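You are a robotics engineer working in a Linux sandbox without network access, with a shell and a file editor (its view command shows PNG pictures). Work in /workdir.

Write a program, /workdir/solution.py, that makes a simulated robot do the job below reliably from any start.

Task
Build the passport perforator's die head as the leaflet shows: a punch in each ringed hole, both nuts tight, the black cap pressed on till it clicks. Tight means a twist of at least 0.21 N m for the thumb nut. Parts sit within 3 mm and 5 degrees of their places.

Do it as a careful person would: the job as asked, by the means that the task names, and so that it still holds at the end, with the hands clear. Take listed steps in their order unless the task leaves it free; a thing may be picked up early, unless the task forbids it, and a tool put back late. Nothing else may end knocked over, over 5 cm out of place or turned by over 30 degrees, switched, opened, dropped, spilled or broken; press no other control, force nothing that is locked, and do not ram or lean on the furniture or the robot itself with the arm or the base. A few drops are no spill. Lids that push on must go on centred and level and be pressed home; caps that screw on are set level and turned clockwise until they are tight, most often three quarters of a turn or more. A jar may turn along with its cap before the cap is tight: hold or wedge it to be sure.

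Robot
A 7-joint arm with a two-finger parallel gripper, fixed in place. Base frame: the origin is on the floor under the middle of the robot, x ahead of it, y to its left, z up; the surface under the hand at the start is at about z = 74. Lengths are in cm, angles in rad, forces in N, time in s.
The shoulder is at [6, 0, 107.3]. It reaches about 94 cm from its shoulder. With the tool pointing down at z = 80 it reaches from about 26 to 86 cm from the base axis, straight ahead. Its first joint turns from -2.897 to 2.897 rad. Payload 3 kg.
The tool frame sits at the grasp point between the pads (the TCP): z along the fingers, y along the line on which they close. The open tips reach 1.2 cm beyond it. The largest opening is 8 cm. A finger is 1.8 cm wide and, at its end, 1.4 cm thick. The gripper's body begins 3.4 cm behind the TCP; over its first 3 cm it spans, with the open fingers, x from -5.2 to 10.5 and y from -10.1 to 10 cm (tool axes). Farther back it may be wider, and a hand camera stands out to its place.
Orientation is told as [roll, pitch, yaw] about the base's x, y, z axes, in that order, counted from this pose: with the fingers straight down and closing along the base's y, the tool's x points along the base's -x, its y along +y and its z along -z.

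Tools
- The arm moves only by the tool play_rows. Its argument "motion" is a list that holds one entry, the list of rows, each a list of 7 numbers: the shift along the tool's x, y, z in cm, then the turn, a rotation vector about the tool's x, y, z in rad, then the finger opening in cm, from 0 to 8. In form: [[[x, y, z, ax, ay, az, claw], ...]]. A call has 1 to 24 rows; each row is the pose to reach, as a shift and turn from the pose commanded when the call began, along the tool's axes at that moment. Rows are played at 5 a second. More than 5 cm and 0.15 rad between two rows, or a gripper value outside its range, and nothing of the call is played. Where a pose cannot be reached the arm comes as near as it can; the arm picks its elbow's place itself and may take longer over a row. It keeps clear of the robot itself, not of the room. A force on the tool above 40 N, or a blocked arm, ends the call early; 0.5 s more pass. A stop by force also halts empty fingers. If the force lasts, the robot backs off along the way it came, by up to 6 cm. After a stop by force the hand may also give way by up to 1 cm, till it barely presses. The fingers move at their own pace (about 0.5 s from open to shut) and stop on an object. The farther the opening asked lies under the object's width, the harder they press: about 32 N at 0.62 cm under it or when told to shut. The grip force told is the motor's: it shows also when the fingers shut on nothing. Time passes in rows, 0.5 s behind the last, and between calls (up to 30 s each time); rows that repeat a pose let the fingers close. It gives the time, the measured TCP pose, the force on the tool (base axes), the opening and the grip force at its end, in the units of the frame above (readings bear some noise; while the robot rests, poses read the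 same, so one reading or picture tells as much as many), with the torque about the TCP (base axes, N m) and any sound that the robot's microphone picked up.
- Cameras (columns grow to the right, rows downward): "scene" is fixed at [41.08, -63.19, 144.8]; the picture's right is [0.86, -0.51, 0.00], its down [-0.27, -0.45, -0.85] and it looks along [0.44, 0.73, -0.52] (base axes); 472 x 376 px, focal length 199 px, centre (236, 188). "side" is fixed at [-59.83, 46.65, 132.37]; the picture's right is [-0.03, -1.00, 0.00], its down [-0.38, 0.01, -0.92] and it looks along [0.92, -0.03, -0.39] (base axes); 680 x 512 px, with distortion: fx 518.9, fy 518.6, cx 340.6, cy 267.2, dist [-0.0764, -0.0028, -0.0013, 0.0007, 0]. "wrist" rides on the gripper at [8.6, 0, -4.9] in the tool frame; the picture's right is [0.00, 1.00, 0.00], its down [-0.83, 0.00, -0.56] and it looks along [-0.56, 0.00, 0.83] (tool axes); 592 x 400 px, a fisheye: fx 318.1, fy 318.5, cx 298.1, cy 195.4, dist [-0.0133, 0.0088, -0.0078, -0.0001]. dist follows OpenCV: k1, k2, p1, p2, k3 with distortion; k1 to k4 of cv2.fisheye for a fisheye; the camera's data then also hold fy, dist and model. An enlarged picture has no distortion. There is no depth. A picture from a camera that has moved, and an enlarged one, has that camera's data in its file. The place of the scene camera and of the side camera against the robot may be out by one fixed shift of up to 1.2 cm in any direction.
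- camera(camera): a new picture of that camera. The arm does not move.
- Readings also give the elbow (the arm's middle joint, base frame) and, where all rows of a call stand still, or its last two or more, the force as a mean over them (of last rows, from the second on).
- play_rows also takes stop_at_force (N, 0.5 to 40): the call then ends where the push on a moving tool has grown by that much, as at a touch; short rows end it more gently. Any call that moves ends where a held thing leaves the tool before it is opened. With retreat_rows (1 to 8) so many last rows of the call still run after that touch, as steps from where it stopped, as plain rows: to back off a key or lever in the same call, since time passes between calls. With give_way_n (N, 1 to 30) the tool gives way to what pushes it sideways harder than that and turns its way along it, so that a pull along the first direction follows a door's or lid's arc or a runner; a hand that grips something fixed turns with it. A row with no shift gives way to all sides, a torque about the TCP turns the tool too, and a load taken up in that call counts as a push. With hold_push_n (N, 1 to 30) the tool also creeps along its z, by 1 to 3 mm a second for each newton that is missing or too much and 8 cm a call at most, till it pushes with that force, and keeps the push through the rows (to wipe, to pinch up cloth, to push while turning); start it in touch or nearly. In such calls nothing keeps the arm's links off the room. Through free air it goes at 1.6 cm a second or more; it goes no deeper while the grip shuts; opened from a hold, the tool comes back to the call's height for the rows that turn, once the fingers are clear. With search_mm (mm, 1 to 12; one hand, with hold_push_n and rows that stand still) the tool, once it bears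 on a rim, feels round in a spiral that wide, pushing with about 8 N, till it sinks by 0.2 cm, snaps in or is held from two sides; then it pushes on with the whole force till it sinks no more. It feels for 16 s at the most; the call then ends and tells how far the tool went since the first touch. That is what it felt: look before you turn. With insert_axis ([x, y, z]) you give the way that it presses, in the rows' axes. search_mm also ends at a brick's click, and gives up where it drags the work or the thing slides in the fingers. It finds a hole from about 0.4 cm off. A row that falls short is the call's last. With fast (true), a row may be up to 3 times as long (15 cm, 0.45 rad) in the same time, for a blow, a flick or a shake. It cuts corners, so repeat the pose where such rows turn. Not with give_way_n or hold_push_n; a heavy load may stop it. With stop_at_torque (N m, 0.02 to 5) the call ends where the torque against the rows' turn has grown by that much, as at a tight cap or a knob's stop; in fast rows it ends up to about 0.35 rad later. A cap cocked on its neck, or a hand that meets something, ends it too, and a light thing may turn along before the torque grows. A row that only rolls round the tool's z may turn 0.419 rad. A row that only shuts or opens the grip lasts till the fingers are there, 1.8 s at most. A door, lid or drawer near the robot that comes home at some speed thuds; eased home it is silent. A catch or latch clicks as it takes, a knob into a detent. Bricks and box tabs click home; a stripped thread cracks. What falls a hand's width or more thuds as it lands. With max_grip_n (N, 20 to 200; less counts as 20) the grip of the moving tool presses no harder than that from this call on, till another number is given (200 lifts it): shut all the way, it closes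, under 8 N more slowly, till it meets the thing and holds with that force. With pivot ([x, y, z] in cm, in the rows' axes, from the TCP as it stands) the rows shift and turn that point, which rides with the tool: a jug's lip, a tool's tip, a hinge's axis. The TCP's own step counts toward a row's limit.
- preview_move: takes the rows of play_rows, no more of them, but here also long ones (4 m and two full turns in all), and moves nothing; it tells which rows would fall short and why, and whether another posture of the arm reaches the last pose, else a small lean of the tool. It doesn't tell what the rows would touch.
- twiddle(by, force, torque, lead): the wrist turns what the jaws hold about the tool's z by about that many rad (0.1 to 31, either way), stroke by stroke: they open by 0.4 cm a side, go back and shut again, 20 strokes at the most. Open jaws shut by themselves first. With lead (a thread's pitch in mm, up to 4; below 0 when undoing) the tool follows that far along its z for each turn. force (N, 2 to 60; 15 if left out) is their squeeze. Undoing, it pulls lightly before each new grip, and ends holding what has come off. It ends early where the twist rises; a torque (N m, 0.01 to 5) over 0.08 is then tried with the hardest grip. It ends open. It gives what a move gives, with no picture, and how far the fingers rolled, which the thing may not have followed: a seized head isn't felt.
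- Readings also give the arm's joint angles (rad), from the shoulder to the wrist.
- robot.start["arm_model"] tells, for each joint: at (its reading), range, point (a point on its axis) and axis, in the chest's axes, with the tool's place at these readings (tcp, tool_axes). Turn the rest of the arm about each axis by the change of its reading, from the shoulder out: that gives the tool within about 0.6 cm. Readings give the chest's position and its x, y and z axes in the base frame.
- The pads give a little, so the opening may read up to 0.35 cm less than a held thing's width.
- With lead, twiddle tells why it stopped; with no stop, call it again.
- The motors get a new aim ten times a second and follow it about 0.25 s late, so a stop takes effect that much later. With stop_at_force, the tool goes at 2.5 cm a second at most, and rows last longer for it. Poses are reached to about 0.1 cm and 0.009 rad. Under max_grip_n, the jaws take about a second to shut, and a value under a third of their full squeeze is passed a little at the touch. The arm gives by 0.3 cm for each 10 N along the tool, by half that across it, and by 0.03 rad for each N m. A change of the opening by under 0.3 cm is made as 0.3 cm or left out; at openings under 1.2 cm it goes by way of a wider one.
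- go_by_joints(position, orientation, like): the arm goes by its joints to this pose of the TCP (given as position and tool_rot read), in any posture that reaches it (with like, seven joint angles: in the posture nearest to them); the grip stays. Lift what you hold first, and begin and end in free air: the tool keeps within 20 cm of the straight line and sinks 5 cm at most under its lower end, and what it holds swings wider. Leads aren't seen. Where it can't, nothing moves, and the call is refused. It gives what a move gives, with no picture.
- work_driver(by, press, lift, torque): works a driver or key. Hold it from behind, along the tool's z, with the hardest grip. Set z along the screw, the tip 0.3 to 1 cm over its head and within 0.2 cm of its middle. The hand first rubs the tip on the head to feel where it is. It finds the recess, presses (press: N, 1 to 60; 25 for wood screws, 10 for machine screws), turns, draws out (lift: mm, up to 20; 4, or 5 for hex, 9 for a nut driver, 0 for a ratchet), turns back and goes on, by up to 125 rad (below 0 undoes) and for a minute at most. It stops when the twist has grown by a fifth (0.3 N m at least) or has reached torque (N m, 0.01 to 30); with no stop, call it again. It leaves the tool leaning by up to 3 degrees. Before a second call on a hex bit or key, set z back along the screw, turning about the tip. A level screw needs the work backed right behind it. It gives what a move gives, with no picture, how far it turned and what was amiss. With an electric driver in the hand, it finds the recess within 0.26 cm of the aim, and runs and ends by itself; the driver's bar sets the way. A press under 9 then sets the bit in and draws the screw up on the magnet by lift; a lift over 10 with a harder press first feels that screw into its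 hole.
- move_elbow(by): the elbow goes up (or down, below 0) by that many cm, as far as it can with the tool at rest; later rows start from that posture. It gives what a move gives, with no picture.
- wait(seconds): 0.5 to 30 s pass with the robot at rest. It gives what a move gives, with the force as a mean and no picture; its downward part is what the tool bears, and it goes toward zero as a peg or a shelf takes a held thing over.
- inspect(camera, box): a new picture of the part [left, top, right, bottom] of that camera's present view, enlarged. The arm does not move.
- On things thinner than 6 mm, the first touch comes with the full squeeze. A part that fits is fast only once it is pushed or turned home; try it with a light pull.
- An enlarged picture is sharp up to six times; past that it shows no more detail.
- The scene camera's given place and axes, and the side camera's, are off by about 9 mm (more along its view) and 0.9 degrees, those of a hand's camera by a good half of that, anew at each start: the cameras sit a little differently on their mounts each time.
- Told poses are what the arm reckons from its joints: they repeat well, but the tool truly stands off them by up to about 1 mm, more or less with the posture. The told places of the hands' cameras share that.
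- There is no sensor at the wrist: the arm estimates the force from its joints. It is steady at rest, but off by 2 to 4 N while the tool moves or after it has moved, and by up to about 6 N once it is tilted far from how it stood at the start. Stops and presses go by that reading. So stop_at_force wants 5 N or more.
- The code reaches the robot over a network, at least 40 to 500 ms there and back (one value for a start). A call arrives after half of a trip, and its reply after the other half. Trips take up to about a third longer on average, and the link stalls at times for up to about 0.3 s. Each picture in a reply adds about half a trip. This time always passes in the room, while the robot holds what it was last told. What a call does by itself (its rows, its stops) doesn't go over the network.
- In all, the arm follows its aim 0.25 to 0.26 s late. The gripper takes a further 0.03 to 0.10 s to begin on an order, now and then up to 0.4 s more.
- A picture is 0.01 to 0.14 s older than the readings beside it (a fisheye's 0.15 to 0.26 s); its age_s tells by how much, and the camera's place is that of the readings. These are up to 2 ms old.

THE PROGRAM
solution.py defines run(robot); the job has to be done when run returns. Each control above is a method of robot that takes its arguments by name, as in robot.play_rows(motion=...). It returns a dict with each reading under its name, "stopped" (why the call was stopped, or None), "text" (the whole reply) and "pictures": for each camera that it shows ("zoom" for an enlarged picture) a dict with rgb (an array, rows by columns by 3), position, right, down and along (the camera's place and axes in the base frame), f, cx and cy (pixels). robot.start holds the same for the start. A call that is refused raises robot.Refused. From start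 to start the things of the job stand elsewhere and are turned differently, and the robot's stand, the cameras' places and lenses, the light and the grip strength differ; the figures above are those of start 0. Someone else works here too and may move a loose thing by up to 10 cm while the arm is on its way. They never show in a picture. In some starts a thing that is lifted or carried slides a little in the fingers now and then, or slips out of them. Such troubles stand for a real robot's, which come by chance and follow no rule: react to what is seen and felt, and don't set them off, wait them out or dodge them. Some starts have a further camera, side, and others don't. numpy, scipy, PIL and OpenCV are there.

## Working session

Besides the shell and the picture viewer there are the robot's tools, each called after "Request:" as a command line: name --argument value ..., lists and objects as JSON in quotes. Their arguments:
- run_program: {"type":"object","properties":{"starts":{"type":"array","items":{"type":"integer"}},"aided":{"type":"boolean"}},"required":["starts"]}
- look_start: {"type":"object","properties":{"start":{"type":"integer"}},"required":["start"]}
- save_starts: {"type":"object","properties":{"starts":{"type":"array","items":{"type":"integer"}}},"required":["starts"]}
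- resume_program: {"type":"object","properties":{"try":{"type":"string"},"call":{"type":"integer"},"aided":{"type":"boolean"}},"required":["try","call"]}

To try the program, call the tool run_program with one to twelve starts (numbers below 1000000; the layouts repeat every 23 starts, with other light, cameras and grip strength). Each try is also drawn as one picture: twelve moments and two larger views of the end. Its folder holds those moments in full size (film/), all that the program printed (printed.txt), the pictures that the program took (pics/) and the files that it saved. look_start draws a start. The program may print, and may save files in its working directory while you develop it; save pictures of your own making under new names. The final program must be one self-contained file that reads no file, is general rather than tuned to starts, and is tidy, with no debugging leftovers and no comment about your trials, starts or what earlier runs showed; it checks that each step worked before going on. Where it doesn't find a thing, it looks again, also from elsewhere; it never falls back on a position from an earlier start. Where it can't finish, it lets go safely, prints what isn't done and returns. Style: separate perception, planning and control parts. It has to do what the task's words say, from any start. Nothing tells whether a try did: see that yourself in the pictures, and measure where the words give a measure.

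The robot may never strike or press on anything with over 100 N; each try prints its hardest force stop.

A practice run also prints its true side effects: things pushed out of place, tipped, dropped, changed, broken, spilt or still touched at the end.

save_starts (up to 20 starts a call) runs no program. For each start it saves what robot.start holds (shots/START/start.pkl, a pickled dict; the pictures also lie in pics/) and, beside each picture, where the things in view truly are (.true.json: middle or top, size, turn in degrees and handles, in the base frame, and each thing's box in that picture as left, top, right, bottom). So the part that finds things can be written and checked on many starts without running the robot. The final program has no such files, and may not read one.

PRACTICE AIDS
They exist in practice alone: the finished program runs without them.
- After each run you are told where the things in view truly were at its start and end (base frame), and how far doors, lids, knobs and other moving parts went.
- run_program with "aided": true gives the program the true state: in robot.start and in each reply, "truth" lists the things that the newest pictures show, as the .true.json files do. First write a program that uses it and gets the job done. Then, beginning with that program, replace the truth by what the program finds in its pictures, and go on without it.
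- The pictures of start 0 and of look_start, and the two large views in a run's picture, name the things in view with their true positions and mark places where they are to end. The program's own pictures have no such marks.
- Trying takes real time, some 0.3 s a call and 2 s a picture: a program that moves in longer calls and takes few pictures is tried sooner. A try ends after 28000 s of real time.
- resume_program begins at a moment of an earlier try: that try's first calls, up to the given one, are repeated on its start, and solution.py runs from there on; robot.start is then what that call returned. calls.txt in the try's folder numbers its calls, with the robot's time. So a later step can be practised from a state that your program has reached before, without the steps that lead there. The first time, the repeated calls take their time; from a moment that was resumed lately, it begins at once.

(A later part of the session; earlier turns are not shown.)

View /workdir/tmp/rec053_0.png

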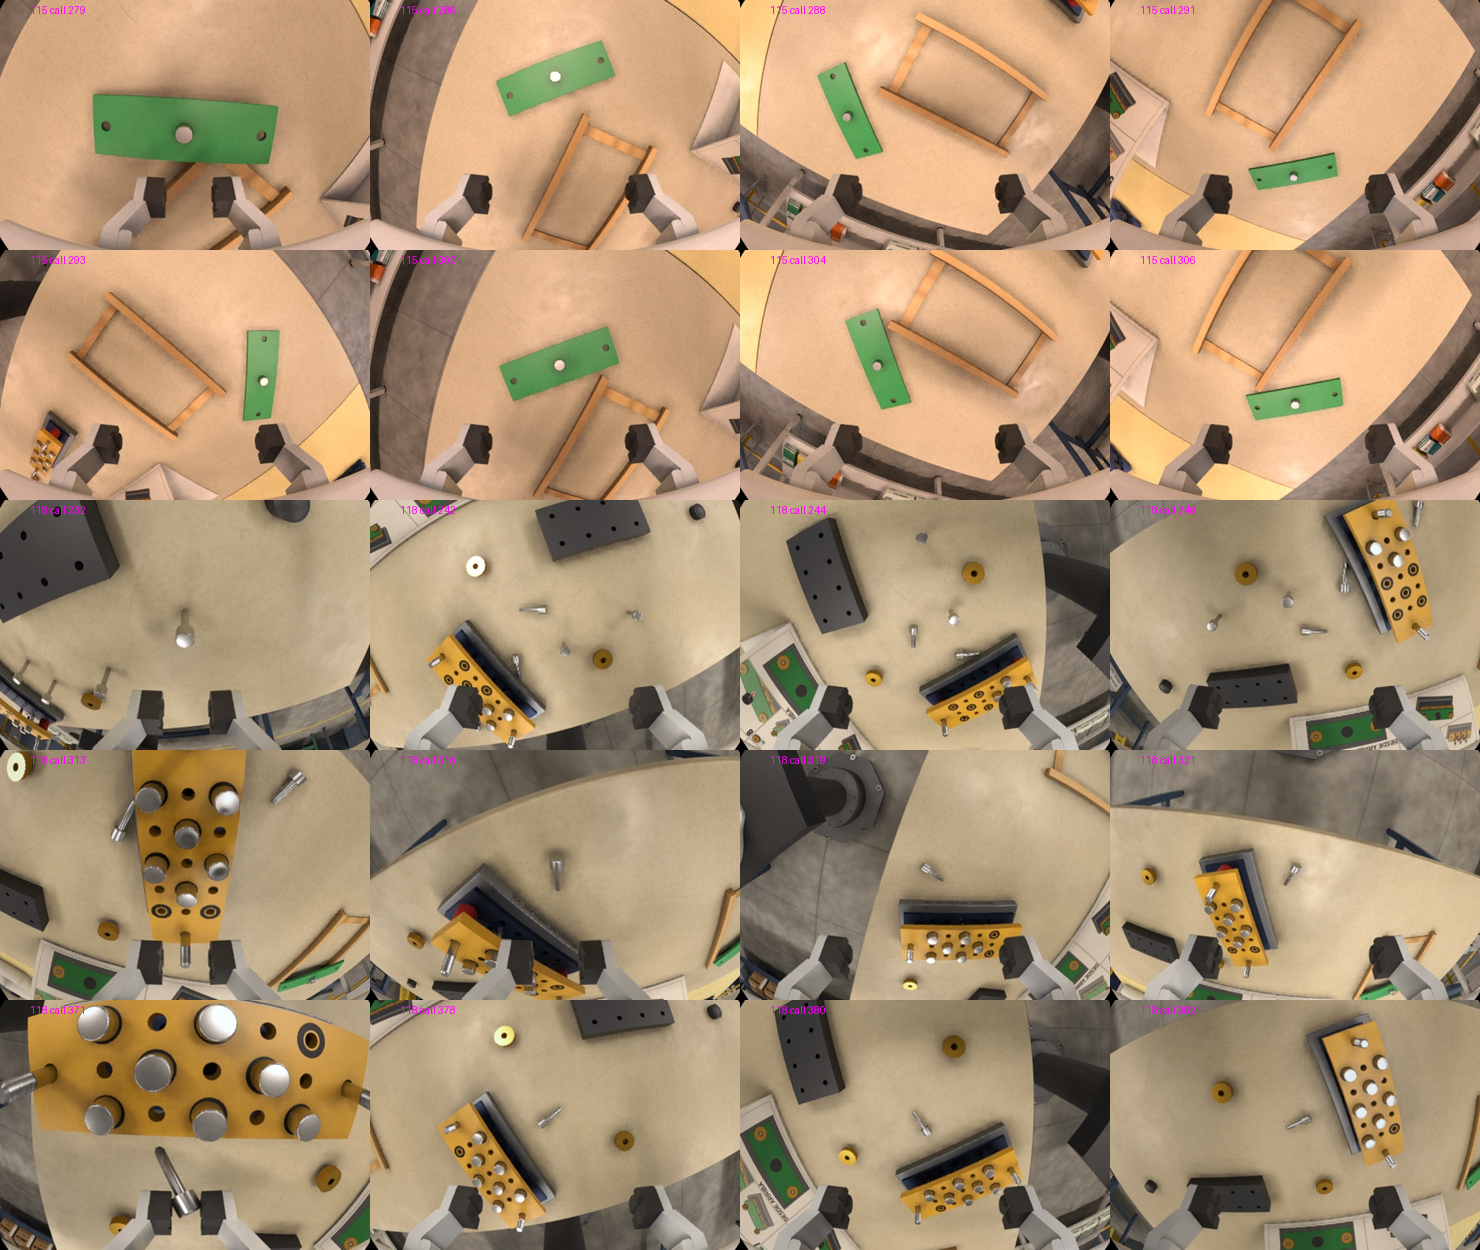

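View /workdir/tmp/rec053_1.png

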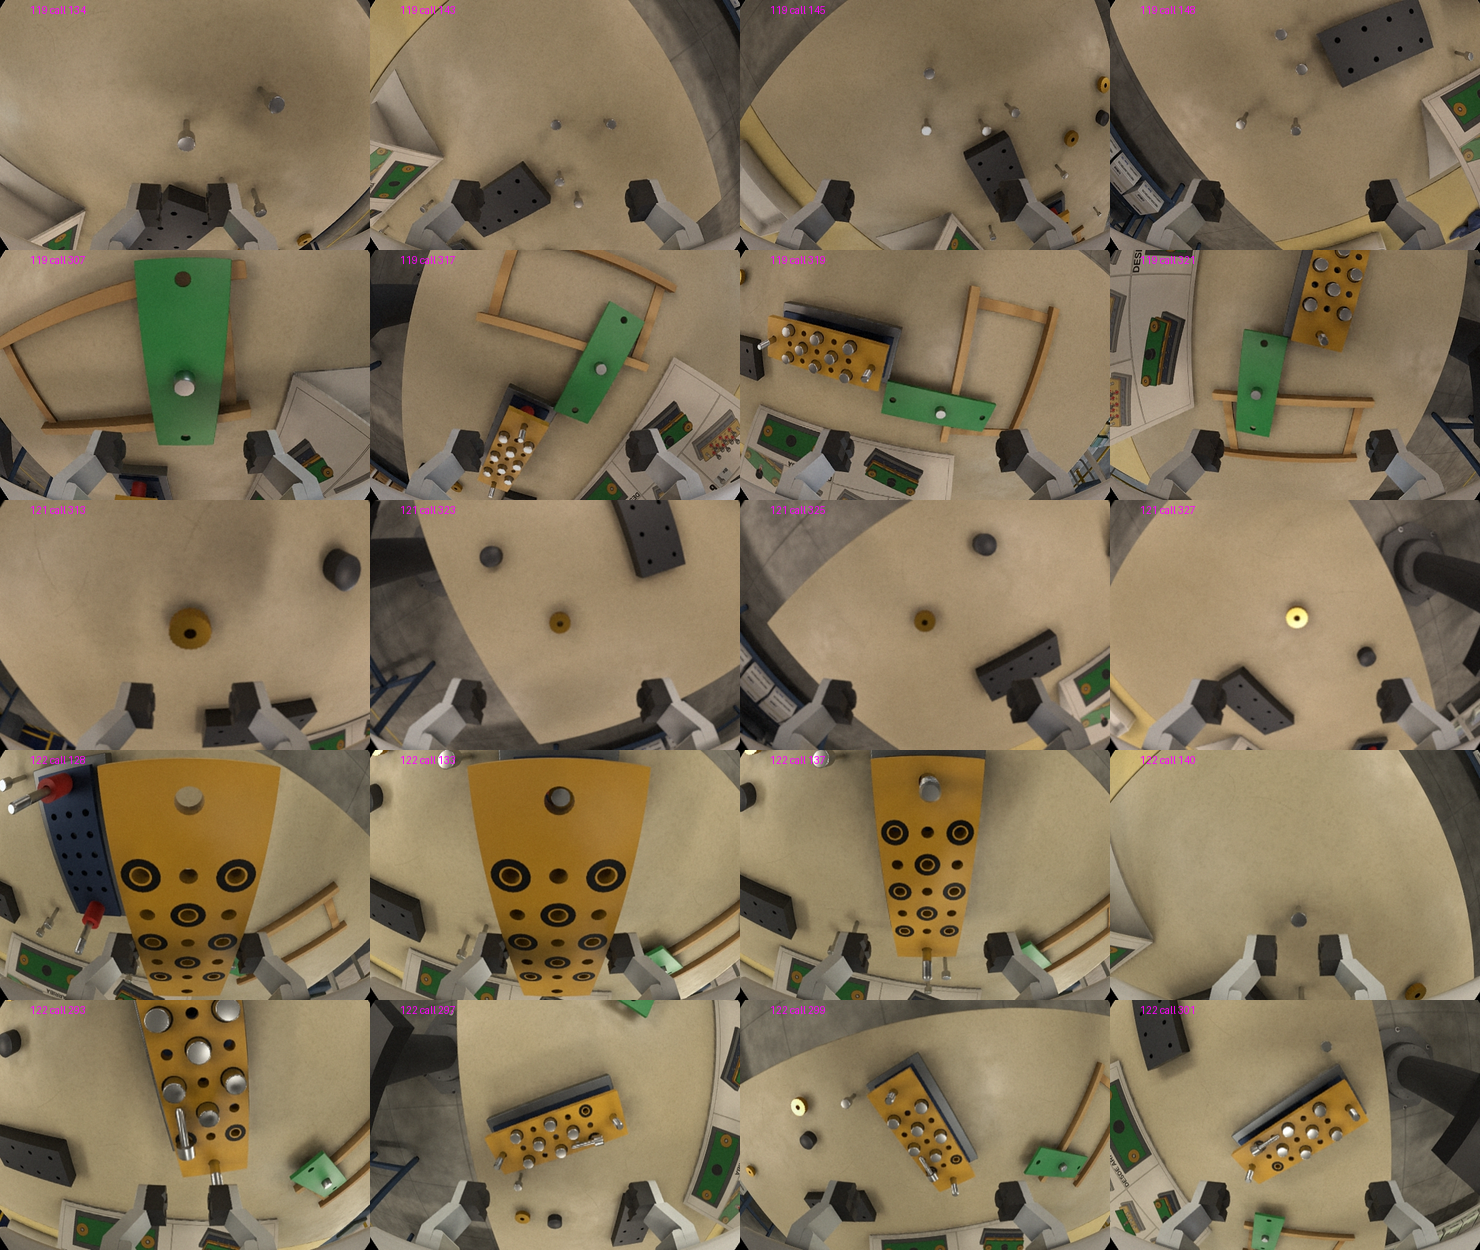

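```bash
cd /workdir; python3 -m py_compile solution.py && echo compiles; cmp solution.py runs/053_start115/solution.py && echo "same as tried"; grep -n -E "^import|^from" solution.py; grep -n -i -E "open\(|pickle|truth|aided|/workdir|np\.load|imread|debug|TODO|trace" solution.py; grep -n "print(" solution.py; grep -n -E "TIGHT|torque=" solution.py
```

```text
compiles
same as tried
7:import copy
8:import itertools
9:from collections import Counter
10:from dataclasses import dataclass
11:from functools import partial
13:import cv2
14:import numpy as np
15:from scipy.linalg import block_diag
16:from scipy.ndimage import gaussian_filter1d, maximum_filter
17:from scipy.optimize import least_squares
18:from scipy.spatial import ConvexHull, cKDTree
19:from scipy.spatial.transform import Rotation
93:        return np.arccos(np.clip((np.trace(self.R.T @ other.R) - 1) / 2, -1, 1))
2260:            print(f"Stopped: {trouble}. Not done: {left}.")
2262:            print("The die head is built.")
2285:            print(f"The hand isn't clear: {trouble}.")
2487:            self.arm.twiddle(by=12.0, lead=10 * self.PITCH, torque=0.26)
```

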